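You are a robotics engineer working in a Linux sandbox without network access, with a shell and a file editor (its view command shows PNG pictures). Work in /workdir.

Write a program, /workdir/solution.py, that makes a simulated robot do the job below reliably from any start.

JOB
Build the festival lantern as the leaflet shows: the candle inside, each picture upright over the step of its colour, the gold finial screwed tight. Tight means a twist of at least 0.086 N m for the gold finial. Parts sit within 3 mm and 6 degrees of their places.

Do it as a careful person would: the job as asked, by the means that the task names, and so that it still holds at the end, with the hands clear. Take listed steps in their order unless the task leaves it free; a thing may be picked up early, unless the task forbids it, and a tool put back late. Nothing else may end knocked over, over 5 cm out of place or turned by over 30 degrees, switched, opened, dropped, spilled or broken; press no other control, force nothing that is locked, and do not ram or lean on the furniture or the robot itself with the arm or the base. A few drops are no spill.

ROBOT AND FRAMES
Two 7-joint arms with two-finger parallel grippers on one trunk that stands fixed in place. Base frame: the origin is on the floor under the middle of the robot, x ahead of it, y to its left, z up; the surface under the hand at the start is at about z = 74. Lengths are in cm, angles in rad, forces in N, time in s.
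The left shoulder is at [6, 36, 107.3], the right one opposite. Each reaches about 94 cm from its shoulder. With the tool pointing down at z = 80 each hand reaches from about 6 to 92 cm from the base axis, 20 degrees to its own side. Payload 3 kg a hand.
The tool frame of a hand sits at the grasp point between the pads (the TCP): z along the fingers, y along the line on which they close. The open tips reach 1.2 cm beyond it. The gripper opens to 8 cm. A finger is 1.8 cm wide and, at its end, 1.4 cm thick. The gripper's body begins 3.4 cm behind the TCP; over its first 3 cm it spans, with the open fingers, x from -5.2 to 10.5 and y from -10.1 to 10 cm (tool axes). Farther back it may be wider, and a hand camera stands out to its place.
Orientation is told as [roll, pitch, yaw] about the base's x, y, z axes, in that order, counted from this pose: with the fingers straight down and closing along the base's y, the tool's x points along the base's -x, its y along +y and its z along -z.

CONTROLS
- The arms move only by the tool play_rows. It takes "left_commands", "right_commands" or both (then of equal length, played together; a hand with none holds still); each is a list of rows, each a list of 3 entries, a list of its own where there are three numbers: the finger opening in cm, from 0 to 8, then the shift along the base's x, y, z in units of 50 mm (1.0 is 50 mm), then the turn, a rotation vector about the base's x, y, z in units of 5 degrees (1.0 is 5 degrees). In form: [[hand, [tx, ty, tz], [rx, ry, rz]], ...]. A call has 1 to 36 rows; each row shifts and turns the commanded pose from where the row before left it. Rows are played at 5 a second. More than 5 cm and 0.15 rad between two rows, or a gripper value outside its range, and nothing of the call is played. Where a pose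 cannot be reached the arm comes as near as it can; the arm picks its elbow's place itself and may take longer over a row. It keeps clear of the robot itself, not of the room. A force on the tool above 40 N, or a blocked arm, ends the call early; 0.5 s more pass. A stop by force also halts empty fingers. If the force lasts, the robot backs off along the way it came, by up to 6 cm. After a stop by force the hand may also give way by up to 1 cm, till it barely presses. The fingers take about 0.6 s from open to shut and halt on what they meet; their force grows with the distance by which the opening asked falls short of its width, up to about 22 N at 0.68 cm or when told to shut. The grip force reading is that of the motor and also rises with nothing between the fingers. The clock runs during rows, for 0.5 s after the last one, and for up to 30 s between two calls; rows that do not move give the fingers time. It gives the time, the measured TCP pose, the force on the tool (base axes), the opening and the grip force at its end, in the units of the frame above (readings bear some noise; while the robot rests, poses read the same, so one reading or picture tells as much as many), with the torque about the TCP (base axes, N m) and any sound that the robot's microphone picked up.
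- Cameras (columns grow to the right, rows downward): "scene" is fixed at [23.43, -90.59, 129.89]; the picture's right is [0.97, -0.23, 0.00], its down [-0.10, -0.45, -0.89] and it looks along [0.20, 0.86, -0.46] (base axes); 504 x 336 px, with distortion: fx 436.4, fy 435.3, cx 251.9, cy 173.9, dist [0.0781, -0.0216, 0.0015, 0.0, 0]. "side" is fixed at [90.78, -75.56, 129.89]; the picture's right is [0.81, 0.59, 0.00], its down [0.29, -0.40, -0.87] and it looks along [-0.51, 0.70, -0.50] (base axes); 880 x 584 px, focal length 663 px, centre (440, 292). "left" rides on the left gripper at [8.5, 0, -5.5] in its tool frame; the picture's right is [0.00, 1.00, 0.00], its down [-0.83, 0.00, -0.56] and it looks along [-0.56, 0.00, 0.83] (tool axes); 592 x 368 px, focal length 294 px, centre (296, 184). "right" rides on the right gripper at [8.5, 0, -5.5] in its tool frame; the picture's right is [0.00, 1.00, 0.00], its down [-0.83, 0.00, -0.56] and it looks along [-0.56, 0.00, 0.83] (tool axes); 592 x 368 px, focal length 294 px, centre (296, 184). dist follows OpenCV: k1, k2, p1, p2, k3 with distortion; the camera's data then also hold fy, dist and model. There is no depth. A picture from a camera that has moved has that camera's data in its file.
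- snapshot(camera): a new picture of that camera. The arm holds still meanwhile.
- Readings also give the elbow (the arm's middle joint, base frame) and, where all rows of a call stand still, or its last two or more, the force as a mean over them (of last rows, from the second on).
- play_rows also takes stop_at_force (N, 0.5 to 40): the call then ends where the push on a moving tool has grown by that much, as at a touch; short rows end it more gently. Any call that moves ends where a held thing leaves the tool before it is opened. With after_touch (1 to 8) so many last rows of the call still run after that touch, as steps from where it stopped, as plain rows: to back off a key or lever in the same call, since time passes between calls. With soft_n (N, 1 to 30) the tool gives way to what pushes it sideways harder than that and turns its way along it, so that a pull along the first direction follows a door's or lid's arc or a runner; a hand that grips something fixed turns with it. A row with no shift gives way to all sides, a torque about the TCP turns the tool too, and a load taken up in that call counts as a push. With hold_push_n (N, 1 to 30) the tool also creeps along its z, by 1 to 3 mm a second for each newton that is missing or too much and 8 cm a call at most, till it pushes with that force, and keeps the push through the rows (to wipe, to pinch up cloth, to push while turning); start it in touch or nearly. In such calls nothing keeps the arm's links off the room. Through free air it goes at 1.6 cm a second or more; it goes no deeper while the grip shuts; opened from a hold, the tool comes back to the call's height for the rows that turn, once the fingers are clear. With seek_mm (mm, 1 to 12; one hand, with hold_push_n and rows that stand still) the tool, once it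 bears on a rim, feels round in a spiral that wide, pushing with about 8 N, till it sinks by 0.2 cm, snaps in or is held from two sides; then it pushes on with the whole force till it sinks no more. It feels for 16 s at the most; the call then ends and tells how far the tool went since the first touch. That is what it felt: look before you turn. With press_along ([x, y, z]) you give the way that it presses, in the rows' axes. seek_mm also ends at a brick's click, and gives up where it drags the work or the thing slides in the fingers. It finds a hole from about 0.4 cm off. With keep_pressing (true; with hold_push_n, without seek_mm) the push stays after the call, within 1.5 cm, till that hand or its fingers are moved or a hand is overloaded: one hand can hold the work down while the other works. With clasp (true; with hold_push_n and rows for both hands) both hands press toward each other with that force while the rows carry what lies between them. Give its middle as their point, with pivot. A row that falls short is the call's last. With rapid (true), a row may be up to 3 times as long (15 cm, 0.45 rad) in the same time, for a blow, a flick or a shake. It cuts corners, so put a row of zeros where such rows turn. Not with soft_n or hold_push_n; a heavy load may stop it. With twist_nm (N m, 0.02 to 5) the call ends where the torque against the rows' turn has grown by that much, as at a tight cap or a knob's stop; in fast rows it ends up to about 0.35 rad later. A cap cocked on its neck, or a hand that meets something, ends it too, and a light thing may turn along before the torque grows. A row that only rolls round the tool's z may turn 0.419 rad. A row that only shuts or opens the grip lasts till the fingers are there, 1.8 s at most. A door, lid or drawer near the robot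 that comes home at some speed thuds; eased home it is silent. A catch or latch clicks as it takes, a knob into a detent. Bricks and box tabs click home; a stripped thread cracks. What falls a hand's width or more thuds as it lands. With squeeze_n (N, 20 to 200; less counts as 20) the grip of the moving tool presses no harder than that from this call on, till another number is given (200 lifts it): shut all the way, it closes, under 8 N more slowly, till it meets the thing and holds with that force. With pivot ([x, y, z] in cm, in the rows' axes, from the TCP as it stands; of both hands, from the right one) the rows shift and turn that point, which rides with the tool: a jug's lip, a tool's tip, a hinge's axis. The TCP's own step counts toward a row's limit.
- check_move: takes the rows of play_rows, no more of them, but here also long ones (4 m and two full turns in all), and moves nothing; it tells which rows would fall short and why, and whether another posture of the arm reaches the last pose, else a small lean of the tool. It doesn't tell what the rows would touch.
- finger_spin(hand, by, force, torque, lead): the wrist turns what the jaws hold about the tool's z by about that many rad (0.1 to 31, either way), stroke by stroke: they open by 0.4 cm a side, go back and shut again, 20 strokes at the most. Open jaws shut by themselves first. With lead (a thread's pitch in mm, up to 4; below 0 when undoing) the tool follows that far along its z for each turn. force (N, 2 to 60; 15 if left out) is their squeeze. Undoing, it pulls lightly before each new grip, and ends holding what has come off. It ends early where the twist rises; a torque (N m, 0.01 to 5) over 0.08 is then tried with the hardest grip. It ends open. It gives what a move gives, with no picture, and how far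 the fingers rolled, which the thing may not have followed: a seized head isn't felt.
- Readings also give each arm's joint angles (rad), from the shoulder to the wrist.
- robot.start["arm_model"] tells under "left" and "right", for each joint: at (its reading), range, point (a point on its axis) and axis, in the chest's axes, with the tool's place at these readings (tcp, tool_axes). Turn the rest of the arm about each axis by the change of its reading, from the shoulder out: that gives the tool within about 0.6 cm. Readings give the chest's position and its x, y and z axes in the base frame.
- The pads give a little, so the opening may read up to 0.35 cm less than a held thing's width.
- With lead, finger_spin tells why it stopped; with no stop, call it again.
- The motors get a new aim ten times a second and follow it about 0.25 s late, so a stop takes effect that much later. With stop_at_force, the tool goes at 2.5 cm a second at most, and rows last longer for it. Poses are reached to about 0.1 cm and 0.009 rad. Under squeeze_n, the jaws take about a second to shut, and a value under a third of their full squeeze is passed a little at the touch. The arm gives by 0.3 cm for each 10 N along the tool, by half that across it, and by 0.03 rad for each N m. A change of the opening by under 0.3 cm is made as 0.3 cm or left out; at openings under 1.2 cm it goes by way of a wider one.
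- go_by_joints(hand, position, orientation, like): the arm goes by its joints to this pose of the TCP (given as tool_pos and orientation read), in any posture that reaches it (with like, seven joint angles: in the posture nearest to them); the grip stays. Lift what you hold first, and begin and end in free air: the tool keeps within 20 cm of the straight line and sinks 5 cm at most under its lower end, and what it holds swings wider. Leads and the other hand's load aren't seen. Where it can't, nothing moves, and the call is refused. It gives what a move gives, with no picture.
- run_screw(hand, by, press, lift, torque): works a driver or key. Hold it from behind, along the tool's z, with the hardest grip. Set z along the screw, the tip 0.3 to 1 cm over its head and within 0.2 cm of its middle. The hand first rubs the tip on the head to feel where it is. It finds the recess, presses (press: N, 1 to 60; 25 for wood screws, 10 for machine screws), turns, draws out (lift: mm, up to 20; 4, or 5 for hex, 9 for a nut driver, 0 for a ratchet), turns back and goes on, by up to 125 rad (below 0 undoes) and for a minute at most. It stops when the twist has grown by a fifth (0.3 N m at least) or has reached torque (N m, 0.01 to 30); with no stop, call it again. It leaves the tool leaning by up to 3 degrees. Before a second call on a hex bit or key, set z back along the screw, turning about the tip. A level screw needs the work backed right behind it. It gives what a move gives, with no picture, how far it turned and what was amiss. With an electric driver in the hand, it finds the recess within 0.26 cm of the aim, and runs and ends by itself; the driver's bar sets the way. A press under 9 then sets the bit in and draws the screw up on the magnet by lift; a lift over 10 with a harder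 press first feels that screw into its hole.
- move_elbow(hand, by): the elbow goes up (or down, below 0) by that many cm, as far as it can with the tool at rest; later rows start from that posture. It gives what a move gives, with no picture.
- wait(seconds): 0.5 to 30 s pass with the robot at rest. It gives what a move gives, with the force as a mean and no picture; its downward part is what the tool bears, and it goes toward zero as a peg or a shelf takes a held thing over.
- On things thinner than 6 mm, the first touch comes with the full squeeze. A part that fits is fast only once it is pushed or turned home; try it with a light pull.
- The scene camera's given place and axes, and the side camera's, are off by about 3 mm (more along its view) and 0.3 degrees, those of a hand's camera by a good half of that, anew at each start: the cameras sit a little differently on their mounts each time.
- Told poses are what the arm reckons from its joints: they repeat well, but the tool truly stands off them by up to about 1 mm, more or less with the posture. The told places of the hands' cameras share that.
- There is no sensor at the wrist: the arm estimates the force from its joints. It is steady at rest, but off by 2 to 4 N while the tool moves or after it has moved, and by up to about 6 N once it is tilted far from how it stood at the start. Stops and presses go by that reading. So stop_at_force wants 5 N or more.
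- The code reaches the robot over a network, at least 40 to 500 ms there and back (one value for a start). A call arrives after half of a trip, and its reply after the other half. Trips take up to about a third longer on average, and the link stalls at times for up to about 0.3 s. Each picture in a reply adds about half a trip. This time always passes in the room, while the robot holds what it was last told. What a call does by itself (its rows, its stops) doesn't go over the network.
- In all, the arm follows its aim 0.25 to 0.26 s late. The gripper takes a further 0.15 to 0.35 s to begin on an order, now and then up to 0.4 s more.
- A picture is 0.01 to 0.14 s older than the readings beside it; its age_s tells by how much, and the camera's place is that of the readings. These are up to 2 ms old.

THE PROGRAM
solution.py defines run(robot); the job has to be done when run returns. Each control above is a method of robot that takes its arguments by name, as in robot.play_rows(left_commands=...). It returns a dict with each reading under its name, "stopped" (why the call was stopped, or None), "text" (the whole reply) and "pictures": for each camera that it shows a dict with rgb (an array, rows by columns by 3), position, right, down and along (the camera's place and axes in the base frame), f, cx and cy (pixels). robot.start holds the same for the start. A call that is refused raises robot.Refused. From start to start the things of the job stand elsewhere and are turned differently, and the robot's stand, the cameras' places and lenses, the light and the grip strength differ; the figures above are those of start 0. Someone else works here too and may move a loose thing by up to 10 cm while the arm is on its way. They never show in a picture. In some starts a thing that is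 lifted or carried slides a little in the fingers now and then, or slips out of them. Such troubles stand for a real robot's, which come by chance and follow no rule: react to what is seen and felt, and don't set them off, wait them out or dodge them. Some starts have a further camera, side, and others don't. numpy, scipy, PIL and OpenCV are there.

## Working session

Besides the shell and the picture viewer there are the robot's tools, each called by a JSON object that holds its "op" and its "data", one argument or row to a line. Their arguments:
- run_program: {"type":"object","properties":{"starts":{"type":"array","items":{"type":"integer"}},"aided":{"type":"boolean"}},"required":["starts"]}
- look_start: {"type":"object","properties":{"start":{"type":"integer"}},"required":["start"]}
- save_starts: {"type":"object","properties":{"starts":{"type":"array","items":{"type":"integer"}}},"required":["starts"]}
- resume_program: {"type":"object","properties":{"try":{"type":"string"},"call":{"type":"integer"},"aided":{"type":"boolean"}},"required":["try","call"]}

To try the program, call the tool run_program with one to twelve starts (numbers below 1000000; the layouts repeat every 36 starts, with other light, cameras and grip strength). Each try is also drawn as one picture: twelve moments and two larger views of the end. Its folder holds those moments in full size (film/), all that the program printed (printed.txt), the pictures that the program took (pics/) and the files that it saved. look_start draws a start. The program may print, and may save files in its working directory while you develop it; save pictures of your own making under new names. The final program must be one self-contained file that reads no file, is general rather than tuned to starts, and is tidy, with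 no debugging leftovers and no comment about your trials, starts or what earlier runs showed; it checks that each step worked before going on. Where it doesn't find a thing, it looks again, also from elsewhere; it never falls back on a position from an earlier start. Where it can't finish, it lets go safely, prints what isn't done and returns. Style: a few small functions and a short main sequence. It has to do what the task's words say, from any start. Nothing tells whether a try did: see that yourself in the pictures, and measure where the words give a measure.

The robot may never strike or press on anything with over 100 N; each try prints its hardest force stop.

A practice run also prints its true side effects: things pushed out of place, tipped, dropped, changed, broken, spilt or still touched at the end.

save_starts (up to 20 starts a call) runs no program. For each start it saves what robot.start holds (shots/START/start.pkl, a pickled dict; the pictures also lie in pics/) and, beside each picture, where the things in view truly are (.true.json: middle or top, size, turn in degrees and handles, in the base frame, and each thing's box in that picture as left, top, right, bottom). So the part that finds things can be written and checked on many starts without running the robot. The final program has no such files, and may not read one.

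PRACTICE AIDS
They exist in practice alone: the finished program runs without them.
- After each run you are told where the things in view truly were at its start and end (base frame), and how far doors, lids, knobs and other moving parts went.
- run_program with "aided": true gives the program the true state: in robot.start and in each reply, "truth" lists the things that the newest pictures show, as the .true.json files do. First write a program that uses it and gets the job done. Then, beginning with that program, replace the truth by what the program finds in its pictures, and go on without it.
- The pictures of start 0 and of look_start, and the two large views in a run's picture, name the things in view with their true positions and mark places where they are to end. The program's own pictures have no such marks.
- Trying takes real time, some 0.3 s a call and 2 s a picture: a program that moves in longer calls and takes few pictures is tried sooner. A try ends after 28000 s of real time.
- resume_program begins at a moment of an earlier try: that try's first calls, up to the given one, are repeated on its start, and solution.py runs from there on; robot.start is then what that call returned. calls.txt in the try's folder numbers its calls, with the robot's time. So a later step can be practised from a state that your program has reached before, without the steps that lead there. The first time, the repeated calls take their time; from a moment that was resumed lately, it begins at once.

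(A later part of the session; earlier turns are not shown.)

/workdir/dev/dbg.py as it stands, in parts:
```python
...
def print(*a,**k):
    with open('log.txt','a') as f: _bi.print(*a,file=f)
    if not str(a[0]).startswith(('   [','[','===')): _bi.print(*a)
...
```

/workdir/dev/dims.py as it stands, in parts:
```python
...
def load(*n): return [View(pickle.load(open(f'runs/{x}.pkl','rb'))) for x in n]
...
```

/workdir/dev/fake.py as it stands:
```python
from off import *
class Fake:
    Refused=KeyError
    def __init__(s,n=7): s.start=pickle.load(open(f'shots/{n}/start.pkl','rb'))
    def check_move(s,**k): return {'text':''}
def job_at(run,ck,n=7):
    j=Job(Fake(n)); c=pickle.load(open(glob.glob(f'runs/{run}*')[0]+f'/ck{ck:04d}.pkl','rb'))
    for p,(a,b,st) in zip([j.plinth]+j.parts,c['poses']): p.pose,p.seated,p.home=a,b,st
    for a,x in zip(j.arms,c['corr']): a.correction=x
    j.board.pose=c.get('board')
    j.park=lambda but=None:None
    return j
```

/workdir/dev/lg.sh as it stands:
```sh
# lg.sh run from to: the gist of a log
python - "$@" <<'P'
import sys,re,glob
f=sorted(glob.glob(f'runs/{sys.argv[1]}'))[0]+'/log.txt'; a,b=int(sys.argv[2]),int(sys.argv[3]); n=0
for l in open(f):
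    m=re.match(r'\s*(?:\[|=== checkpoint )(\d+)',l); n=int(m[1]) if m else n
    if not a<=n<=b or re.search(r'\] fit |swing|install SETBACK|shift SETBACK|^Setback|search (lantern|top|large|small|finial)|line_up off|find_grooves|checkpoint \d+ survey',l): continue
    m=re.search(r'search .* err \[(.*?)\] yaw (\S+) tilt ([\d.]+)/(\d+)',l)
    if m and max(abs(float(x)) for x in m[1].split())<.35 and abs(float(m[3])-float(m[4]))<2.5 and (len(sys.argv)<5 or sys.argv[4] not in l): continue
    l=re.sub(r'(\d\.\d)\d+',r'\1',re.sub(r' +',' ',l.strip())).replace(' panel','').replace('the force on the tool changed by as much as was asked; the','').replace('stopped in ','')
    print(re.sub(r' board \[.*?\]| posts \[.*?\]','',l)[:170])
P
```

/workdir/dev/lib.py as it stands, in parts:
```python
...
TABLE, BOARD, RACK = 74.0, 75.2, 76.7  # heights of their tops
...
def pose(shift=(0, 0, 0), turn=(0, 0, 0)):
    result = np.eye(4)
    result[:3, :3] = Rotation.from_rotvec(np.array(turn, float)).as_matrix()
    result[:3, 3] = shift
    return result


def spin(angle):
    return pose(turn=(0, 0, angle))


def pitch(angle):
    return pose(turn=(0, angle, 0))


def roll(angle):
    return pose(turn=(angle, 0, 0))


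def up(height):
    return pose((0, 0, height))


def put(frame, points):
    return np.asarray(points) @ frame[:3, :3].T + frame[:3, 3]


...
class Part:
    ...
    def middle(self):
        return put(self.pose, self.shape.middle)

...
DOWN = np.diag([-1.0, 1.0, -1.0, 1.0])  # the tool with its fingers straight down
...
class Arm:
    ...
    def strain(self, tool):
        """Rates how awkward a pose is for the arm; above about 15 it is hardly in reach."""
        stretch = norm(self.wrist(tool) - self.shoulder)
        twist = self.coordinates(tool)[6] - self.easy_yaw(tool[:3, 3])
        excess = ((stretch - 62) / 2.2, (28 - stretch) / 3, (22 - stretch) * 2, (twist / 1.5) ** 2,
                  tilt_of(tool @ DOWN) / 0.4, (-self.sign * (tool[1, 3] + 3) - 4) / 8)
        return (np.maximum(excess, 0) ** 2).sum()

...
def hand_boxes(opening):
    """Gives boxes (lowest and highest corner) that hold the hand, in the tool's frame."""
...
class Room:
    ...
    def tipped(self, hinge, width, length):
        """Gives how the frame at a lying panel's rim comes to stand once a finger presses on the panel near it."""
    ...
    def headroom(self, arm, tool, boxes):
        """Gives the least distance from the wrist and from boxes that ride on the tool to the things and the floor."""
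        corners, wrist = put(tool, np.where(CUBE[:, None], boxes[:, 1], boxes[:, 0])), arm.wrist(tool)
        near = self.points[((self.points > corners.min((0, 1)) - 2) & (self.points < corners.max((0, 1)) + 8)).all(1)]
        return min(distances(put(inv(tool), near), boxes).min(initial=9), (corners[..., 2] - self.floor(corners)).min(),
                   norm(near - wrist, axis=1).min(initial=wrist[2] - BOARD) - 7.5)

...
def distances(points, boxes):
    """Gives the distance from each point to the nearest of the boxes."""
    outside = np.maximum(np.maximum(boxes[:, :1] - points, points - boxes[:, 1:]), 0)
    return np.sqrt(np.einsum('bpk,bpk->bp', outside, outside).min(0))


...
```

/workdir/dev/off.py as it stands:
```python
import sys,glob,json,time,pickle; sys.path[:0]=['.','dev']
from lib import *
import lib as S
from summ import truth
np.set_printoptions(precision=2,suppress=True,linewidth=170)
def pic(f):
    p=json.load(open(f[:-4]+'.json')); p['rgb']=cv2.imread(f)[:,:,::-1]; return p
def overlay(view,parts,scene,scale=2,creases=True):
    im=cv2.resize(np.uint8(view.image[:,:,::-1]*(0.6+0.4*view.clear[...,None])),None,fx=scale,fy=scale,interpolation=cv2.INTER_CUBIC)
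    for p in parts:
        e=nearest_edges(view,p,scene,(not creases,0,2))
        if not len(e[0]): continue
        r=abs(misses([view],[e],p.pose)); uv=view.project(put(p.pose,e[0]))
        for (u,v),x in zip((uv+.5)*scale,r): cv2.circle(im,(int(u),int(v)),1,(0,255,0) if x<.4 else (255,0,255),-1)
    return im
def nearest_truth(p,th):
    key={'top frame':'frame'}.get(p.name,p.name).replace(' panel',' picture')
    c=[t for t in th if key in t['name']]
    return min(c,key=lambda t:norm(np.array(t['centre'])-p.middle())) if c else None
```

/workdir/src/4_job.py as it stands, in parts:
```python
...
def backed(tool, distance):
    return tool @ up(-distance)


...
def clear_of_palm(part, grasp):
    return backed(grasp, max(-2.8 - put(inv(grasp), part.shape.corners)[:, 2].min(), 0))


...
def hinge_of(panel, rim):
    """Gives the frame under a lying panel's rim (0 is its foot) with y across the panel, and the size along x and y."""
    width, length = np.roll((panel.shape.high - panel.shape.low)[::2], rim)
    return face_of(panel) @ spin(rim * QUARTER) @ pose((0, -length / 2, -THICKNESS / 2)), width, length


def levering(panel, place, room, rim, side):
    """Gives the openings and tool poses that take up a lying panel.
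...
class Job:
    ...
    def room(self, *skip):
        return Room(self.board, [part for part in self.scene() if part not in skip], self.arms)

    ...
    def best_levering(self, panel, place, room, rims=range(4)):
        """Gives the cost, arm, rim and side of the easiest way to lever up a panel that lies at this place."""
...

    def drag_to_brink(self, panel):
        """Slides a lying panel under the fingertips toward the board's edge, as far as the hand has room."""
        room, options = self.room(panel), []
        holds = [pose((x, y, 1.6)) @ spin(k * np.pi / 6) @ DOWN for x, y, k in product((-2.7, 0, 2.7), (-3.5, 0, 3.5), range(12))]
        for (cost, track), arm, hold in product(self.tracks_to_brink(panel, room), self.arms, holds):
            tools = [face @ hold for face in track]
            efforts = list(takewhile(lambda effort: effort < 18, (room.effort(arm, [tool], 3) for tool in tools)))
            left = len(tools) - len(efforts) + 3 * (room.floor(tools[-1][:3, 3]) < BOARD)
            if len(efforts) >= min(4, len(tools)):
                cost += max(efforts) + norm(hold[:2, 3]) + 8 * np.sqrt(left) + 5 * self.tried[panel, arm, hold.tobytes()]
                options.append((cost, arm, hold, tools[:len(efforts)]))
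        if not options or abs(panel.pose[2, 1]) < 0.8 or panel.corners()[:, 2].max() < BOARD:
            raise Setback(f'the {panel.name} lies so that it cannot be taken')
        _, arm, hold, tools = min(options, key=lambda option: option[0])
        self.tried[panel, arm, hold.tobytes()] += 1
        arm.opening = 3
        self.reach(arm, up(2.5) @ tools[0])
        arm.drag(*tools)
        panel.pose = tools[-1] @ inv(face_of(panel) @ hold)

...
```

```bash
cd /workdir && for r in 2 4 8 13 29; do echo "== $r"; sh dev/lg.sh 048_start$r $([ $r = 2 ] && echo 520 || echo 100) 2000 | grep -v "search\|checkpoint\|plan .*none\|STOP row .* hand):  \|lever_up SETBACK\|check_seated\|lower left\|set_down done\|pick gap\|post\|not to be seen\|pick SETBACK" | sed 's/ | err.*//; s/strain [0-9.]*//g; s/SETBACK the//; s/drag_to_brink/drag/; s/inspect/i/;s/\[ /[/g' | cut -c1-120 | awk '{printf "%s; ", $0} NR%3==0{print ""}'; echo; done | cut -c1-330 | head -n 120
```

```text
== 2
[522] drag to [15.6 -18. 0.3]; [527] i orange at [77.5 -21.1 75.4] tilt 88 slope 3; [534] drag to [15.6 -18. 0.2]; 
[539] i orange at [77.7 -20.0 75.4] tilt 96 slope 7; [549] lift gap 0.3; [572] lever_up right rim 3; 
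[576] i orange at [45.1 -28.4 77.5] tilt 81 slope 9; [582] drag to [-15.8 -29.9 2.4]; [587] i orange at [46.8 -30.4 77.1] tilt 90 slope 4; 
[592] drag to [-15.8 -29.9 2.0]; [596] i orange at [46.8 -30.4 77.1] tilt 90 slope 4; [602] STOP row 5 (right hand): the force on the tool passed its limit at 48 N (the reading [([-0.6, -1.0, 1.7], [47.1, -; 
[605] lift  fingers missed the orange; === gave up orange; [616] plan blue: right take [52.5 -21.1 83.8] lean 6 yaw 1  give [63.5 0.5 86.9] lean 0 yaw 17 ; 
=== drop blue call 631 row 5 [54.3 -16.1 100.2]; [645] i blue at [61.2 -19.5 76.2 ] tilt 86 slope 7; [653] drag to [15.8 -27.9 0.9]; 
[657] i blue at [77.2 -28.3 75.4] tilt 90 slope 1; [662] STOP row 31 (right hand): the held thing left the tool; the commanded pose is now th [([0.5, 0.0, -1.1], [76.3, -2; [665] lift  fingers missed the blue; 
[676] plan yellow: right take [52.5 -15.5 83.8] lean 1 yaw 1  give [70. -3. 86.6] lean 0 yaw 107 ; [681] plan yellow: right take [52.5 -15.7 84.2] lean 10 yaw 1  give [70. -3. 86.9] lean 8 yaw 107 ; === drop yellow call 694 row 6 [54.8 -14.1 102.0]; 
[708] i yellow at [55.8 -19.5 76.7] tilt 96 slope 12; [715] drag to [15.8 -17.9 1.5 ]; [719] i yellow at [70.9 -19.3 75.3 ] tilt 90 slope 0; 
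[725] drag to [15.8 -18. 0.1]; [730] i yellow at [77.1 -18.3 75.4] tilt 90 slope 0; [737] drag to [15.8 -18. 0.2]; 
[742] i yellow at [77.5 -19.0 75.4] tilt 90 slope 0; [748] drag to [15.8 -18. 0.1]; [753] i yellow at [77.8 -16.2 75.5 ] tilt 90 slope 0; 
[759] drag to [15.8 -17.9 0.2]; [764] i yellow at [77.8 -16.0 75.5] tilt 90 slope 0; [770] drag to [15.8 -17.9 0.3 ]; 
[775] i yellow at [77.9 -16.0 75.4] tilt 90 slope 0; [781] drag to [15.8 -18. 0.2]; [786] i yellow at [78.4 -16.1 75.4 ] tilt 90 slope 0; 
[792] drag to [15.8 -18. 0.2]; [807] i blue at [81.5 -29.3 75.1] tilt 94 slope 8; [807] drag  blue lies so that it cannot be taken; 
[822] i blue at [81.5 -29.3 75.1] tilt 94 slope 8; [831] lift gap 0.3; [839] lever_up right rim 1; 
[843] i blue at [46.8 -22.3 79.6] tilt 90 slope 85; [844] plan blue: right take [51.3 -22.5 81. ] lean 45 yaw 3  give [51.1 -16.5 84.9] lean 45 yaw 1 ; [859] lift gap 0.3; 
[861] cross right short 0.0 0.0 elbow -29.0 [0.1 -6.5 120. ] at [51. -16.4 87.4] lean 45 yaw 0 ; [878] i blue at [52.2 -16.4 80.5] tilt 0 slope 90; [879] plan blue: right take [52.3 -16.4 83.9] lean 0 yaw 0  give [63.8 0.6 86.7] lean 0 yaw 19 ; 
=== installed blue; [912] i yellow at [78.0 -16.6 75.5] tilt 90 slope 0; [920] drag to [15.6 -17.9 0.3]; 
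[925] i yellow at [77.9 -16.4 75.4] tilt 91 slope 1; [932] drag to [15.6 -21.9 0.2]; [936] i yellow at [78.7 -15.7 75.4] tilt 91 slope 1; 
[943] drag to [15.8 -15.9 0.2]; [948] i yellow at [78.4 -15.4 75.4 ] tilt 90 slope 0; [954] drag to [15.8 -15.9 0.3]; 
[959] i yellow at [77.9 -15.4 75.4] tilt 90 slope 0; [965] drag to [15.8 -15.9 0.3]; [970] i yellow at [77.8 -15.4 75.5] tilt 90 slope 0; 
[976] drag to [15.8 -15.9 0.4 ]; [981] i yellow at [77.8 -15.4 75.5] tilt 90 slope 0; [987] drag to [15.8 -15.9 0.4]; 
[992] i yellow at [77.8 -15.5 75.5] tilt 90 slope 0; [1002] lift  fingers missed the yellow; [1018] i yellow at [79.6 -15.2 75.2] tilt 93 slope 13; 
[1024] drag to [15.8 -15.9 0.2]; [1029] i yellow at [78.2 -15.6 75.5] tilt 91 slope 5; [1035] drag to [15.8 -15.9 0.4]; 
[1040] i yellow at [78.2 -15.7 75.6] tilt 91 slope 5; [1050] lift  fingers missed the yellow; [1066] i yellow at [80.0 -15.7 75.4] tilt 91 slope 13; 
[1072] drag to [15.8 -15.9 0.3]; [1077] i yellow at [78.7 -15.9 75.4] tilt 91 slope 1; [1083] drag to [15.8 -15.9 0.3]; 
[1088] i yellow at [78.5 -15.9 75.4] tilt 90 slope 0; [1098] lift  fingers missed the yellow; === gave up yellow; 

== 4
[139] plan purple: right take [38.3 -39. 83.7] lean 0 yaw 0  give [54.1 -0.9 86.6] lean 0 yaw 1 ; === drop purple call 152 row 6 [41.5 -30.4 99.9]; [166] i purple at [39.1 -34.2 80.4] tilt 14 slope 76; 
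[167] plan purple: right take [40.5 -33.2 84.7] lean 47 yaw -10  give [39.6 -38.8 84.8] lean 45 yaw 0 ; [193] drag  orange lies so that it cannot be taken; [203] drag  orange lies so that it cannot be taken; 
[217] i purple at [39.0 -34.4 80.5] tilt 11 slope 79; [218] plan purple: right take [37.1 -33.4 85.5] lean 26 yaw -7  give [51.9 -0.8 88.5] lean 24 yaw 1 ; [233] lift  fingers missed the purple; 
[247] i purple at [39.1 -34.1 80.4] tilt 9 slope 81; [248] plan purple: right take [39.2 -33.6 83.7] lean 9 yaw -1  give [54. -0.8 86.8] lean 0 yaw 1 ; [261] lift  fingers missed the purple; 
[273] plan orange: right take [38.3 -32.7 83.7] lean 5 yaw 0  give [59. -5.8 86.8] lean 0 yaw 90 ; [284] lift  fingers missed the orange; [295] plan orange: right take [38.3 -32.7 83.9] lean 5 yaw 0  give [59. -5.8 86.8] lean 0 yaw 90 ; 
[306] lift  fingers missed the orange; === gave up orange; [320] i purple at [39.1 -33.4 80.4] tilt 10 slope 80; 
[321] plan purple: right take [41.5 -32.6 84.9] lean 26 yaw -2  give [56.3 -0.8 87.9] lean 24 yaw 1 ; [334] lift  fingers missed the purple; === gave up purple; 
[345] plan blue: right take [38.3 -27.8 83.7] lean 0 yaw 0  give [54.1 -10.9 86.7] lean 0 yaw 0 ; === drop blue call 360 row 6 [44.8 -22.2 98.4]; [374] i  blue is not where it was; 
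[406] plan yellow: right take [38.2 -22.1 84. ] lean 0 yaw 1  give [49. -5.9 86.7] lean 0 yaw 90 ; === drop yellow call 419 row 5 [39.2 -19.7 98.7]; [483] lift gap 1.8; 
[508] lift gap 1.7; [536] line_up  lantern is not where it was; [594] lift gap 1.8; 
[622] lift gap 1.7; [697] i yellow at [46.8 -16.5 76.7] tilt 84 slope 13; [704] drag to [15.8 -15.9 1.6]; 
[708] i yellow at [60.8 -19.9 75.8] tilt 96 slope 6; [714] drag to [15.8 -13.9 0.7]; [718] i yellow at [64.0 -19.9 75.5] tilt 90 slope 7; 
[724] drag to [15.8 -14. 0.3]; [729] i yellow at [64.0 -19.9 75.6] tilt 90 slope 7; [739] lift gap 0.3; 
[750] lever_up right rim 1; [756] i yellow at [32.8 -22.1 79.4] tilt 90 slope 90; [758] plan yellow: right take [36.9 -22.1 82.6] lean 0 yaw 1  give [42.4 -38.9 82.6] lean 0 yaw 0 ; 
[771] lift gap 0.3; [783] i yellow at [38.1 -38.6 79.6] tilt 90 slope 88; [784] plan yellow: right take [42.1 -38.5 82.7] lean 68 yaw -1  give [41.3 -27.5 84.3] lean 23 yaw 180 ; 
[797] lift gap 0.3; [813] i yellow at [38.6 -27.6 80.5] tilt 0 slope 90; [814] plan yellow: right take [38.6 -27.6 83.9] lean 0 yaw 0  give [46.5 -5.4 86.7] lean 1 yaw 79 ; 
=== installed yellow; [844] confirm  blue does not sit in its place; [878] confirm  blue does not sit in its place; 
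[912] confirm  blue does not sit in its place; === gave up blue; 
== 8
[104] lift gap 1.7; [193] i purple at [50.4 -35.2 80.4 ] tilt 0 slope 90; [194] plan purple: right take [50.5 -35.2 83.8] lean 0 yaw -2  give [67.8 -8.6 86.7] lean 0 yaw -20 ; 
=== drop purple call 207 row 4 [52.1 -33.0 98.4]; [221] i purple at [59.0 -33.2 76.1 ] tilt 89 slope 9; [227] drag to [-2. -35.8 1.0]; 
[231] i purple at [58.6 -38.2 75.5] tilt 90 slope 4; [241] lift gap 0.3; [249] lever_up right rim 1; 
[253] i purple at [45.1 -35.2 79.6] tilt 90 slope 90; [253] drag  purple lies so that it cannot be taken; [264] plan orange: right take [50.8 -29. 83.8] lean 6 yaw -2  give [64.8 -2.2 86.8] lean 0 yaw 70 ; 
=== drop orange call 277 row 7 [54.1 -19.5 100.2]; [291] i orange at [45.6 -23.8 80.6] tilt 71 slope 84; [292] plan orange: right take [48.4 -23.5 84.8] lean 7 yaw -2  give [54.7 -29.7 82.6] lean 23 yaw -1 ; 
[305] lift  fingers missed the orange; [319] i purple at [45.1 -35.1 79.6] tilt 91 slope 89; [320] plan purple: right take [49.2 -35.3 82.8] lean 46 yaw -0  give [53.8 -29.6 84.3] lean 45 yaw 179 ; 
[331] lift gap 0.3; [352] i purple at [50.7 -29.3 80.4] tilt 4 slope 86; [353] plan purple: right take [50.7 -29.1 84.2] lean 9 yaw -1  give [67.8 -8.6 87.2] lean 8 yaw -20 ; 
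=== installed purple; [386] i orange at [45.5 -23.8 80.5 ] tilt 109 slope 84; [387] plan orange: right take [44.6 -23.5 83.4] lean 20 yaw 179  give [50.6 -35.3 82.6] lean 0 yaw -1 ; 
[398] lift gap 0.1; [400] STOP row 4 (right hand): the force on the tool passed its limit at 40 N (the reading [([-0.5, -0.5, 1.6], [50.2, -; [400] set_down  right arm was stopped on its way; 
[438] i orange at [45.6 -23.8 80.5] tilt 109 slope 83; [439] plan orange: right take [42.8 -23.5 82.8] lean 20 yaw 178  give [52.6 -35.3 82.6] lean 0 yaw -1 ; [453] lift gap 0.3; 
[471] i orange at [50.4 -35.6 79.7 ] tilt 90 slope 85; [472] plan orange: right take [54.4 -36. 82.8] lean 45 yaw 1  give [53.8 -29.7 84.3] lean 45 yaw 179 ; [485] lift gap 0.3; 
[500] i orange at [50.6 -29.4 80.5] tilt 0 slope 90; [501] plan orange: right take [50.6 -29.4 83.9] lean 0 yaw -2  give [64.8 -2.2 86.7] lean 0 yaw 70 ; === installed orange; 
[528] plan blue: right take [51. -23.3 83.9] lean 6 yaw -2  give [71.3 0.7 86.7] lean 0 yaw 160 ; === drop blue call 541 row 2 [51.0 -23.4 97.3]; [556] i blue at [50.9 -23.5 80.4 ] tilt 6 slope 84; 
[557] plan blue: right take [51. -23.2 84.1] lean 10 yaw -2  give [71.3 0.6 87.1] lean 7 yaw 160 ; === installed blue; [587] plan yellow: right take [51.1 -18.6 83.9] lean 0 yaw -2  give [74.3 -5.8 86.7] lean 0 yaw 71 ; 
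=== drop yellow call 600 row 2 [51.1 -18.5 97.2]; [614] i yellow at [51.3 -18.9 80.5] tilt 6 slope 84; [615] plan yellow: right take [51.4 -19.3 84.2] lean 9 yaw -2  give [74.2 -5.8 87.2] lean 7 yaw 70 ; 
=== installed yellow; 
== 13
[134] plan purple: right take [37.6 -29.1 83.8] lean 0 yaw -0  give [52.9 5.8 86.7] lean 0 yaw 156 ; === drop purple call 147 row 5 [39.0 -25.6 100.1 ]; [161] i purple at [46.7 -33.7 75.3] tilt 88 slope 13; 
[167] drag to [0. -35.6 0.0]; [171] i purple at [46.7 -33.7 75.3] tilt 87 slope 12; [177] drag to [0. -35.6 0.0]; 
[181] i purple at [46.7 -32.5 75.4] tilt 90 slope 1; [183] cross right short 0.0 0.0 elbow 6.1 [21.9 -40.7 135.4] at [46.7 -32.5 79.6] lean 0 yaw 76 ; [187] drag to [-0. -35.6 0.2]; 
[191] i purple at [46.8 -32.1 75.4] tilt 89 slope 1; [198] drag to [-0. -35.6 0.1]; [202] i purple at [47.1 -31.5 75.4] tilt 89 slope 1; 
[208] drag to [-0. -35.6 0.2]; [212] i purple at [47.2 -31.4 75.5] tilt 89 slope 1; [218] drag to [-0. -35.8 0.2]; 
[222] i purple at [47.6 -32.0 75.4] tilt 89 slope 1; [228] drag to [-0. -35.6 0.1]; [232] i purple at [47.7 -31.5 75.4] tilt 89 slope 1; 
[237] drag to [0. -35.6 0.1]; [249] plan orange: right take [37.6 -23.3 84.1] lean 0 yaw 0  give [55.4 -0.7 86.8] lean 0 yaw 65 ; === drop orange call 265 row 6 [43.3 -17.6 100.1]; 
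[280] i  orange is not where it was; [315] i purple at [47.7 -31.0 75.3] tilt 90 slope 0; [320] drag to [-2. -35.6 0.1]; 
[324] i purple at [46.6 -31.8 75.4 ] tilt 90 slope 0; [330] STOP row 4 (right hand): the force on the tool passed its limit at 57 N (the reading [([1.7, 0.4, -0.6], [46.2, -3; [333] lift  fingers missed the purple; 
[369] i purple at [48.2 -35.3 75.1] tilt 86 slope 8; [374] drag to [-0. -35.6 -0.0]; [378] i purple at [47.5 -34.3 75.2] tilt 84 slope 10; 
[383] drag to [-0. -35.6 0.0]; [387] i purple at [47.4 -32.9 75.4] tilt 90 slope 1; [393] drag to [0. -35.6 0.1]; 
[397] i purple at [47.1 -33.8 75.3] tilt 83 slope 10; [402] drag to [-0. -35.6 0.0]; [406] i purple at [47.2 -33.3 75.4] tilt 82 slope 11; 
[413] drag to [-0. -35.6 0.1]; [417] i purple at [47.3 -34.2 75.2] tilt 82 slope 10; [423] drag to [-0. -35.6 -0.0]; 
[427] i purple at [47.2 -33.4 75.4] tilt 82 slope 10; [432] drag to [-0. -35.6 0.1]; [436] i purple at [47.4 -32.7 75.4] tilt 90 slope 0; 
[442] drag to [-0. -35.6 0.1]; [478] confirm  orange does not sit in its place; [512] confirm  orange does not sit in its place; 
[545] i purple at [46.9 -32.2 75.5] tilt 90 slope 0; [554] lift  fingers missed the purple; === gave up purple; 
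[590] confirm  orange does not sit in its place; === gave up orange; [620] plan blue: right take [37.6 -17. 84. ] lean 6 yaw 0  give [48.9 -3.3 86.8] lean 0 yaw 155 ; 
=== drop blue call 634 row 3 [37.6 -17. 98.6 ]; [671] i blue at [44.7 -15.5 76.1] tilt 99 slope 9; [678] drag to [10.0 -26.8 0.9]; 
[682] i blue at [46.2 -15.2 75.4] tilt 90 slope 0; [688] drag to [3.5 -22.5 0.2]; [692] i blue at [50.9 -18.0 75.4 ] tilt 90 slope 0; 
[698] drag to [7.1 -24.6 0.2]; [702] i blue at [63.7 -26.4 77.6] tilt 84 slope 75; [703] plan blue: right take [64.9 -24.6 81.2] lean 41 yaw 89  give [41. -22.9 82.8] lean 45 yaw 180 ; 
[711] i blue at [68.0 -27.4 75.5] tilt 86 slope 10; [716] drag to [15.8 -30. 0.3]; [720] i blue at [66.3 -26.4 76.8] tilt 93 slope 16; 
[726] drag to [15.8 -30.0 1.5 ]; [730] i blue at [64.1 -26.7 75.7] tilt 91 slope 1; [735] drag to [15.8 -30. 0.6]; 
[739] i blue at [53.2 -19.6 75.5] tilt 91 slope 1; [745] drag to [9.7 -26.1 0.3]; [777] plan yellow: right take [37.6 -11.3 83.7] lean 2 yaw -0  give [46.4 3.3 86.8] lean 0 yaw 66 ; 
=== drop yellow call 790 row 6 [39.0 -6.9 100.2]; [825] i yellow at [21.3 -3.6 74.2] tilt 91 slope 1; [825] drag  yellow lies so that it cannot be taken; 
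[859] i blue at [57.0 -22.0 75.5] tilt 90 slope 1; [865] drag to [-0. -35.8 0.3]; [869] i blue at [50.4 -32.5 75.4] tilt 90 slope 1; 
[875] STOP row 12 (right hand): the force on the tool passed its limit at 66 N (the readin [([2.3, -2.7, 0.2], [36.9, -1; [876] drag to [-15.8 -18. 0.2]; [881] i blue at [45.0 -12.6 75.3] tilt 91 slope 1; 
[885] STOP row 36 (right hand): the force on the tool passed its limit at 79 N (the readin [([1.3, -2.0, -2.2], [36.4, -; [886] drag to [-15.8 -10. 0.1]; [891] i blue at [43.4 -7.3 80.2] tilt 116 slope 81; 
[892] plan blue: left take [42.4 -8.4 83. ] lean 28 yaw -154  give [37.3 -11.8 82.7] lean 0 yaw -0 ; [903] i blue at [45.0 -11.5 75.4] tilt 90 slope 0; [907] STOP row 28 (right hand): the force on the tool passed its limit at 57 N (the readin [([1.9, -1.0, -0.5], [36.5, -; 
[908] drag to [-15.8 -10. 0.2]; [912] i blue at [42.0 -12.9 78.1 ] tilt 110 slope 77; [913] plan blue: right take [42.6 -12. 81.6] lean 24 yaw 100  give [35.6 -12.1 82.7] lean 0 yaw 180 ; 
[921] i blue at [44.9 -11.4 75.4] tilt 91 slope 1; [925] STOP row 27 (right hand): the force on the tool passed its limit at 53 N (the readin [([1.7, -2.5, -0.6], [36.8, -; [926] drag to [-15.8 -10. 0.2 ]; 
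[930] i blue at [44.9 -11.4 75.4] tilt 90 slope 0; [934] STOP row 3 (right hand): the force on the tool passed its limit at 40 N (the reading [([2.6, -1.1, -0.7], [45.0, -; [935] drag to [-15.8 -10. 0.2]; 
[971] i blue at [55.6 38.4 75.8] tilt 106 slope 16; [981] lift  fingers missed the blue; [1015] i yellow at [21.3 -3.6 74.2] tilt 90 slope 1; 
[1015] drag  yellow lies so that it cannot be taken; [1049] i yellow at [21.3 -3.6 74.2] tilt 90 slope 1; [1049] drag  yellow lies so that it cannot be taken; 
[1084] i blue at [56.6 42.0 74.7] tilt 77 slope 19; [1084] drag  blue lies so that it cannot be taken; === gave up blue; 
[1117] i yellow at [21.3 -3.6 74.2] tilt 90 slope 1; [1117] drag  yellow lies so that it cannot be taken; === gave up yellow; 

== 29
[212] plan purple: right take [32.1 -37.5 84.4] lean 15 yaw 1  give [47. 1.1 87.3] lean 15 yaw 1 ; === drop purple call 227 row 2 [31.9 -37.3 96.9]; [241] i purple at [41.6 -34.7 76.9] tilt 75 slope 15; 
[251] lift gap 0.3; [260] lever_up right rim 1; [265] i purple at [36.4 -36.9 79.7] tilt 90 slope 87; 
[266] plan purple: right take [40.4 -36.7 82.8] lean 23 yaw 1  give [35.8 -37.1 82.6] lean 22 yaw 1 ; [277] lift gap 0.3; [304] i purple at [32.1 -37.2 79.5] tilt 90 slope 90; 
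[305] plan purple: right take [36.1 -37.1 82.7] lean 23 yaw 2  give [35.6 -37.1 82.6] lean 22 yaw 1 ; [316] lift gap 0.3; [329] i purple at [31.5 -37.2 79.6] tilt 90 slope 89; 
[330] plan purple: right take [35.5 -37.2 82.7] lean 45 yaw 2  give [35.7 -37.1 82.6] lean 45 yaw 1 ; [341] lift gap 0.3; [353] i purple at [31.6 -37.2 79.6] tilt 90 slope 89; 
[354] plan purple: right take [35.6 -37.2 82.7] lean 23 yaw 2  give [35.7 -37.1 82.5] lean 22 yaw 1 ; [365] lift gap 0.3; [377] i purple at [31.6 -37.2 79.6] tilt 90 slope 89; 
[378] plan purple: right take [35.6 -37.2 82.8] lean 45 yaw 1  give [34.8 -37.1 84.2] lean 45 yaw 181 ; [389] lift gap 0.2; [390] STOP row 3 (right hand): the held thing left the tool; the commanded pose is now the [([-2.1, 3.0, 1.3], [35.7, -3; 
[390] set_down  purple left the fingers; [402] plan orange: left take [31.8 -31.7 83.8] lean 0 yaw -179  give [52.2 -3.8 86.7] lean 0 yaw -88 ; === drop orange call 417 row 3 [31.7 -31.6 100.0]; 
[432] i orange at [31.7 -28.6 80.7] tilt 37 slope 53; [432] drag  orange lies so that it cannot be taken; [448] i purple at [34.1 -37.0 79.7] tilt 89 slope 88; 
[449] plan purple: right take [36.2 -36.9 82.8] lean 24 yaw 1  give [33.7 -37.2 82.6] lean 23 yaw 1 ; [462] lift gap 0.3; [474] i purple at [31.7 -37.6 79.6] tilt 90 slope 84; 
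[475] plan purple: right take [31.9 -38. 82.9] lean 24 yaw 3  give [31.8 -37.2 82.8] lean 23 yaw 1 ; [488] lift gap 0.3; [500] i purple at [31.6 -37.6 79.6 ] tilt 90 slope 84; 
[501] plan purple: right take [35.6 -37.7 81.3] lean 24 yaw 3  give [35.7 -37.1 81.2] lean 22 yaw 1 ; [514] lift gap 0.3; [533] i purple at [31.5 -37.2 79.6] tilt 90 slope 89; 
[534] plan purple: right take [33.5 -37.2 82.7] lean 23 yaw 1  give [33.7 -37.2 82.6] lean 22 yaw 1 ; [547] lift gap 0.3; [565] i purple at [31.6 -37.5 79.7 ] tilt 90 slope 86; 
[566] plan purple: right take [35.6 -37.6 81.4] lean 23 yaw 2  give [35.7 -37.1 81.1] lean 22 yaw 1 ; [577] lift gap 0.3; [604] i purple at [32.1 -37.5 79.6] tilt 90 slope 85; 
[605] plan purple: right take [32.7 -37.8 82.7] lean 24 yaw 2  give [32.3 -37.2 82.5] lean 22 yaw 1 ; [616] lift gap 0.3; [628] i purple at [31.6 -37.2 79.7 ] tilt 89 slope 90; 
[629] plan purple: right take [31.7 -37.3 83. ] lean 23 yaw 1  give [31.8 -37.2 82.7] lean 22 yaw 1 ; [642] lift gap 0.3; [654] i purple at [31.6 -37.2 79.6] tilt 90 slope 89; 
[655] plan purple: right take [35.6 -37.2 82.7] lean 45 yaw 181  give [34.8 -37.2 84.2] lean 45 yaw 1 ; [666] lift gap 0.3; [703] i purple at [31.8 -44.6 74.9] tilt 83 slope 7; 
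```

```bash
cd /workdir && cat dev/mc.py; cat > dev/x.py <<'E'
from fake import *
j=job_at('048_start29',53,29); c=j.parts[0]; c.pose=pose((27.45,23.65,BOARD)); room=j.room(c); out=[]
for arm in j.arms:
  for yaw in range(0,360,15):
    for ang in np.arange(-.8,.81,.13):
      for rl in (0,-.25,.25):
        g=clear_of_palm(c,pose((0,0,2.8+.7*abs(np.sin(ang))))@pitch(ang)@roll(rl)@DOWN); t=c.pose@spin(np.radians(yaw))@g; tools=t,backed(t,4),backed(t,8),up(5)@t,up(12)@t
        b=hand_boxes(5.8); h=min(room.headroom(arm,x,b) for x in tools); bl=min((distances(put(inv(x),room.balls[:,:3]),b)-room.balls[:,3]).min() for x in tools)
        if h>.2: out.append((max(map(arm.strain,tools)),arm.side,yaw,round(ang,2),rl,round(h,2),round(bl,2),[round(arm.strain(x),1) for x in tools]))
for o in sorted(out)[:16]: print(o[1:])
E
python dev/x.py | sed 's/np.float64//g'
```

```text
# mc.py part_index n seed: how often can a part that lies somewhere near its way be taken?
from fake import *
import plans
i,N,seed=map(int,sys.argv[1:4]); rnd=np.random.default_rng(seed); bad=0; t0=time.time(); n=0; C=Counter()
while n<N:
    L=int(rnd.choice([k for k in range(36) if k!=34])); j=plans.job_of(L); part=j.parts[i]
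    for p in j.parts[:i]: p.pose=j.plinth.pose@p.seat; p.seated=True
    a,b=part.middle(),put(j.plinth.pose@part.seat,(0,0,0)); room=j.room(part)
    for _ in range(200):
        xy=(a+(b-a)*rnd.random()**2*.7)[:2]+rnd.normal(0,5,2); fl=room.floor(np.r_[xy,0])
        part.pose=pose((*xy,0))@part.resting(spin(rnd.random()*6.28)@roll(part.tilts[-1])@spin(rnd.random()*6.28*(part.turns==ROUND)),fl)
        w=put(part.pose,part.shape.wire); q=put(inv(j.board.pose),part.middle())
        if q[0]>-21 and (w[:,2]-room.floor(w)).min()>-.05 and min(norm(w[::3,None]-room.points[None],axis=2).min(),9)>.35 and all((abs(put(inv(o.pose),w)[:,:2])>o.shape.high[:2]).any(1).all() for o in j.scene() if o is not part): break
    else: continue
    n+=1; seq=[]
    for _ in range(3):
        tidy_pose(part); sp=j.free_spots(part); r=j.plan(part,ways_upright(part,sp)+ways_aside(part,sp))
        if not r: break
        up_=abs(r[2][2,2])>.55; seq.append('up' if up_ else 'aside')
        if up_: break
        part.pose=r[2]
    C[tuple(seq)]+=1
    if seq[-1:]!=['up']: bad+=1; print('none',seq,L,j.board.pose[0,3].round(),q[:2].round(0),part.pose[:3,2].round(1),'plinth',put(inv(j.plinth.pose),part.middle())[:2].round(0),flush=True)
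print(part.name,bad,'of',N,round((time.time()-t0)/N,1),'s each',C)
('right', 15, (-0.41), -0.25, (0.34), (-5.87), [(11.5), (12.1), (12.6), (11.5), (11.5)])
('right', 15, (-0.67), 0, (0.66), (0.43), [(12.7), (12.4), (12.1), (12.7), (12.7)])
('right', 0, (-0.54), 0.25, (0.26), (3.12), [(13.0), (12.5), (12.0), (13.0), (13.0)])
('right', 15, (-0.54), -0.25, (0.73), (-5.93), [(12.4), (12.8), (13.3), (12.4), (12.4)])
('right', 0, (-0.54), 0, (0.51), (-2.15), [(13.1), (13.3), (13.5), (13.1), (13.1)])
('right', 0, (-0.67), 0.25, (0.22), (1.78), [(13.9), (13.4), (12.9), (13.9), (13.9)])
('right', 15, (-0.67), -0.25, (0.22), (-5.85), [(13.4), (13.8), (14.3), (13.4), (13.4)])
('right', 0, (-0.67), 0, (0.66), (-2.15), [(14.1), (14.3), (14.6), (14.1), (14.1)])
('right', 345, (-0.54), 0.25, (0.64), (-0.28), [(14.8), (14.8), (14.8), (14.8), (14.8)])
('right', 345, (-0.67), 0.25, (0.22), (-1.26), [(15.7), (15.7), (15.8), (15.7), (15.7)])
('right', 0, (-0.54), -0.25, (0.65), (-7.5), [(13.9), (14.9), (15.9), (13.9), (13.9)])
('right', 345, (-0.54), 0, (0.59), (-7.5), [(15.1), (15.8), (16.5), (15.1), (15.1)])
('right', 0, (-0.67), -0.25, (0.22), (-7.5), [(15.0), (16.0), (17.1), (15.0), (15.0)])
('right', 345, (-0.67), 0, (0.54), (-7.5), [(16.1), (16.9), (17.8), (16.1), (16.1)])
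('right', 330, (-0.67), 0.25, (0.22), (-6.89), [(18.2), (19.0), (19.7), (18.2), (18.2)])
('left', 0, (-0.54), 0.25, (0.26), (3.12), [(136.9), (268.1), (374.9), (298.6), (434.6)])
```

```bash
cd /workdir && grep -h "inspect yellow" runs/048_start2/log.txt | sed 's/.*at \[/[/; s/tilt [0-9]* slope/slope/' | cut -c1-110 | sed -n '3,8p;16,22p'; grep -h "inspect purple" runs/048_start13/log.txt | sed 's/.*at \[/[/; s/tilt [0-9]* slope/slope/' | cut -c1-110 | sed -n '3,10p'; cat > dev/x.py <<'E'
from fake import *
for run,ck,lay,name,tb in (('048_start2',770,2,'yellow',(62.1,-.4,1)),('048_start13',208,13,'purple',(47.5,3.8,0))):
    fs=sorted(glob.glob(f'runs/{run}/ck*.pkl')); 
    import re
    j=Job(Fake(lay)); c=pickle.load(open(f'runs/{run}/ck{ck:04d}.pkl','rb'))
    for p,(a,b,st) in zip([j.plinth]+j.parts,c['poses']): p.pose,p.seated,p.home=a,b,st
    j.board.pose=c['board']; p=[p for p in j.parts if name in p.name][0]
    sh=pickle.load(open(f'runs/{run}/shots.pkl','rb')); n=min(k for k in sh if k>ck); p.pose=[s for s in sh[n] if s['name']==p.name][-1]['after']
    print(run,'board',j.board.pose[:3,3],'panel',put(inv(j.board.pose),p.middle()),p.pose[:3,2]); room=j.room(p)
    for rim in range(4):
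        h,w,l=hinge_of(p,rim); t=room.tipped(p.pose@h,w,l); print(rim,l,np.degrees(np.arctan2(t[2,1],t[2,2])).round(),t[2,0].round(2),[ (len(levering(p,p.pose,room,rim,s))) for s in (0,np.pi)],j.best_levering(p,p.pose,room,[rim])[0])
E
python dev/x.py
```

```text
[ 77.148 -18.315  75.446] slope 0 board [62.131 -0.236 75.293  0.004  0.     0.012] | err [-0.05  0.08  0.15] 
[ 77.559 -19.019  75.416] slope 0 board [62.131 -0.258 75.297  0.004  0.     0.011] | err [-0.04  0.08  0.12] 
[ 77.815 -16.203  75.5  ] slope 0 board [62.105 -0.227 75.291  0.004  0.     0.012] | err [-0.09  0.1   0.2 ] 
[ 77.838 -16.024  75.559] slope 0 board [62.121 -0.225 75.296  0.004  0.     0.012] | err [-0.06  0.08  0.26] 
[ 77.924 -16.016  75.442] slope 0 board [62.182 -0.257 75.303  0.004  0.     0.011] | err [0.02 0.08 0.14] yaw
[ 78.489 -16.162  75.49 ] slope 0 board [62.184 -0.225 75.304  0.004  0.     0.011] | err [-0.01  0.14  0.19] 
[ 77.821 -15.53   75.517] slope 0 board [62.171 -0.241 75.398  0.008  0.012  0.011] | err [-0.08  0.07  0.22] 
[ 79.677 -15.298  75.296] slope 13 board [62.058 -0.267 75.396  0.008  0.011  0.013] | err [-0.02  0.1  -0.  ]
[ 78.28  -15.695  75.557] slope 5 board [62.175 -0.239 75.409  0.007  0.012  0.011] | err [-0.02  0.1   0.16] 
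[ 78.292 -15.794  75.654] slope 5 board [62.199 -0.252 75.412  0.007  0.012  0.01 ] | err [-0.11  0.01  0.25] 
[ 80.001 -15.717  75.435] slope 13 board [62.214 -0.218 75.41   0.008  0.013  0.01 ] | err [-0.1   0.08  0.23]
[ 78.728 -15.961  75.464] slope 1 board [62.181 -0.27  75.414  0.008  0.013  0.011] | err [-0.07  0.04  0.16] 
[ 78.549 -15.99   75.495] slope 0 board [62.16  -0.265 75.415  0.009  0.014  0.011] | err [-0.05  0.11  0.19] 
[ 46.735 -32.595  75.452] slope 1 board [47.491  3.853 75.129 -0.003  0.001  0.003] | err [0.14 0.01 0.15] yaw
[ 46.859 -32.102  75.404] slope 1 board [47.502  3.861 75.129 -0.003  0.001  0.003] | err [ 0.06 -0.    0.1 ] 
[ 47.166 -31.581  75.477] slope 1 board [47.519  3.866 75.134 -0.003  0.001  0.003] | err [0.07 0.02 0.18] yaw
[ 47.266 -31.44   75.538] slope 1 board [47.53   3.841 75.144 -0.004  0.001  0.003] | err [ 0.07 -0.04  0.24] 
[ 47.666 -32.085  75.454] slope 1 board [47.549  3.832 75.145 -0.004  0.     0.002] | err [0.07 0.01 0.15] yaw
[ 47.793 -31.589  75.404] slope 1 board [47.512  3.864 75.14  -0.003  0.     0.003] | err [0.09 0.01 0.1 ] yaw
[ 47.727 -31.079  75.333] slope 0 board [47.552  3.914 75.131 -0.002 -0.     0.002] | err [0.13 0.12 0.03] yaw
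[ 46.653 -31.829  75.44 ] slope 0 board [47.549  3.876 75.146 -0.003 -0.     0.002] | err [0.05 0.07 0.14] yaw
048_start2 board [62.12 -0.23 75.3 ] panel [ 15.62 -15.97   0.21] [ 0.71 -0.7  -0.  ]
0 10.5 2.0 0.0 [0, 0] inf
1 8.8 2.0 0.0 [0, 0] inf
2 10.5 -0.0 0.04 [0, 0] inf
3 8.8 0.0 -0.04 [0, 0] inf
048_start13 board [47.52  3.87 75.13] panel [ -0.34 -35.31   0.28] [0.93 0.37 0.01]
0 10.5 1.0 -0.04 [0, 0] inf
1 8.8 16.0 0.11 [24, 24] inf
2 10.5 -1.0 0.04 [0, 0] inf
3 8.8 1.0 -0.03 [0, 0] inf
```

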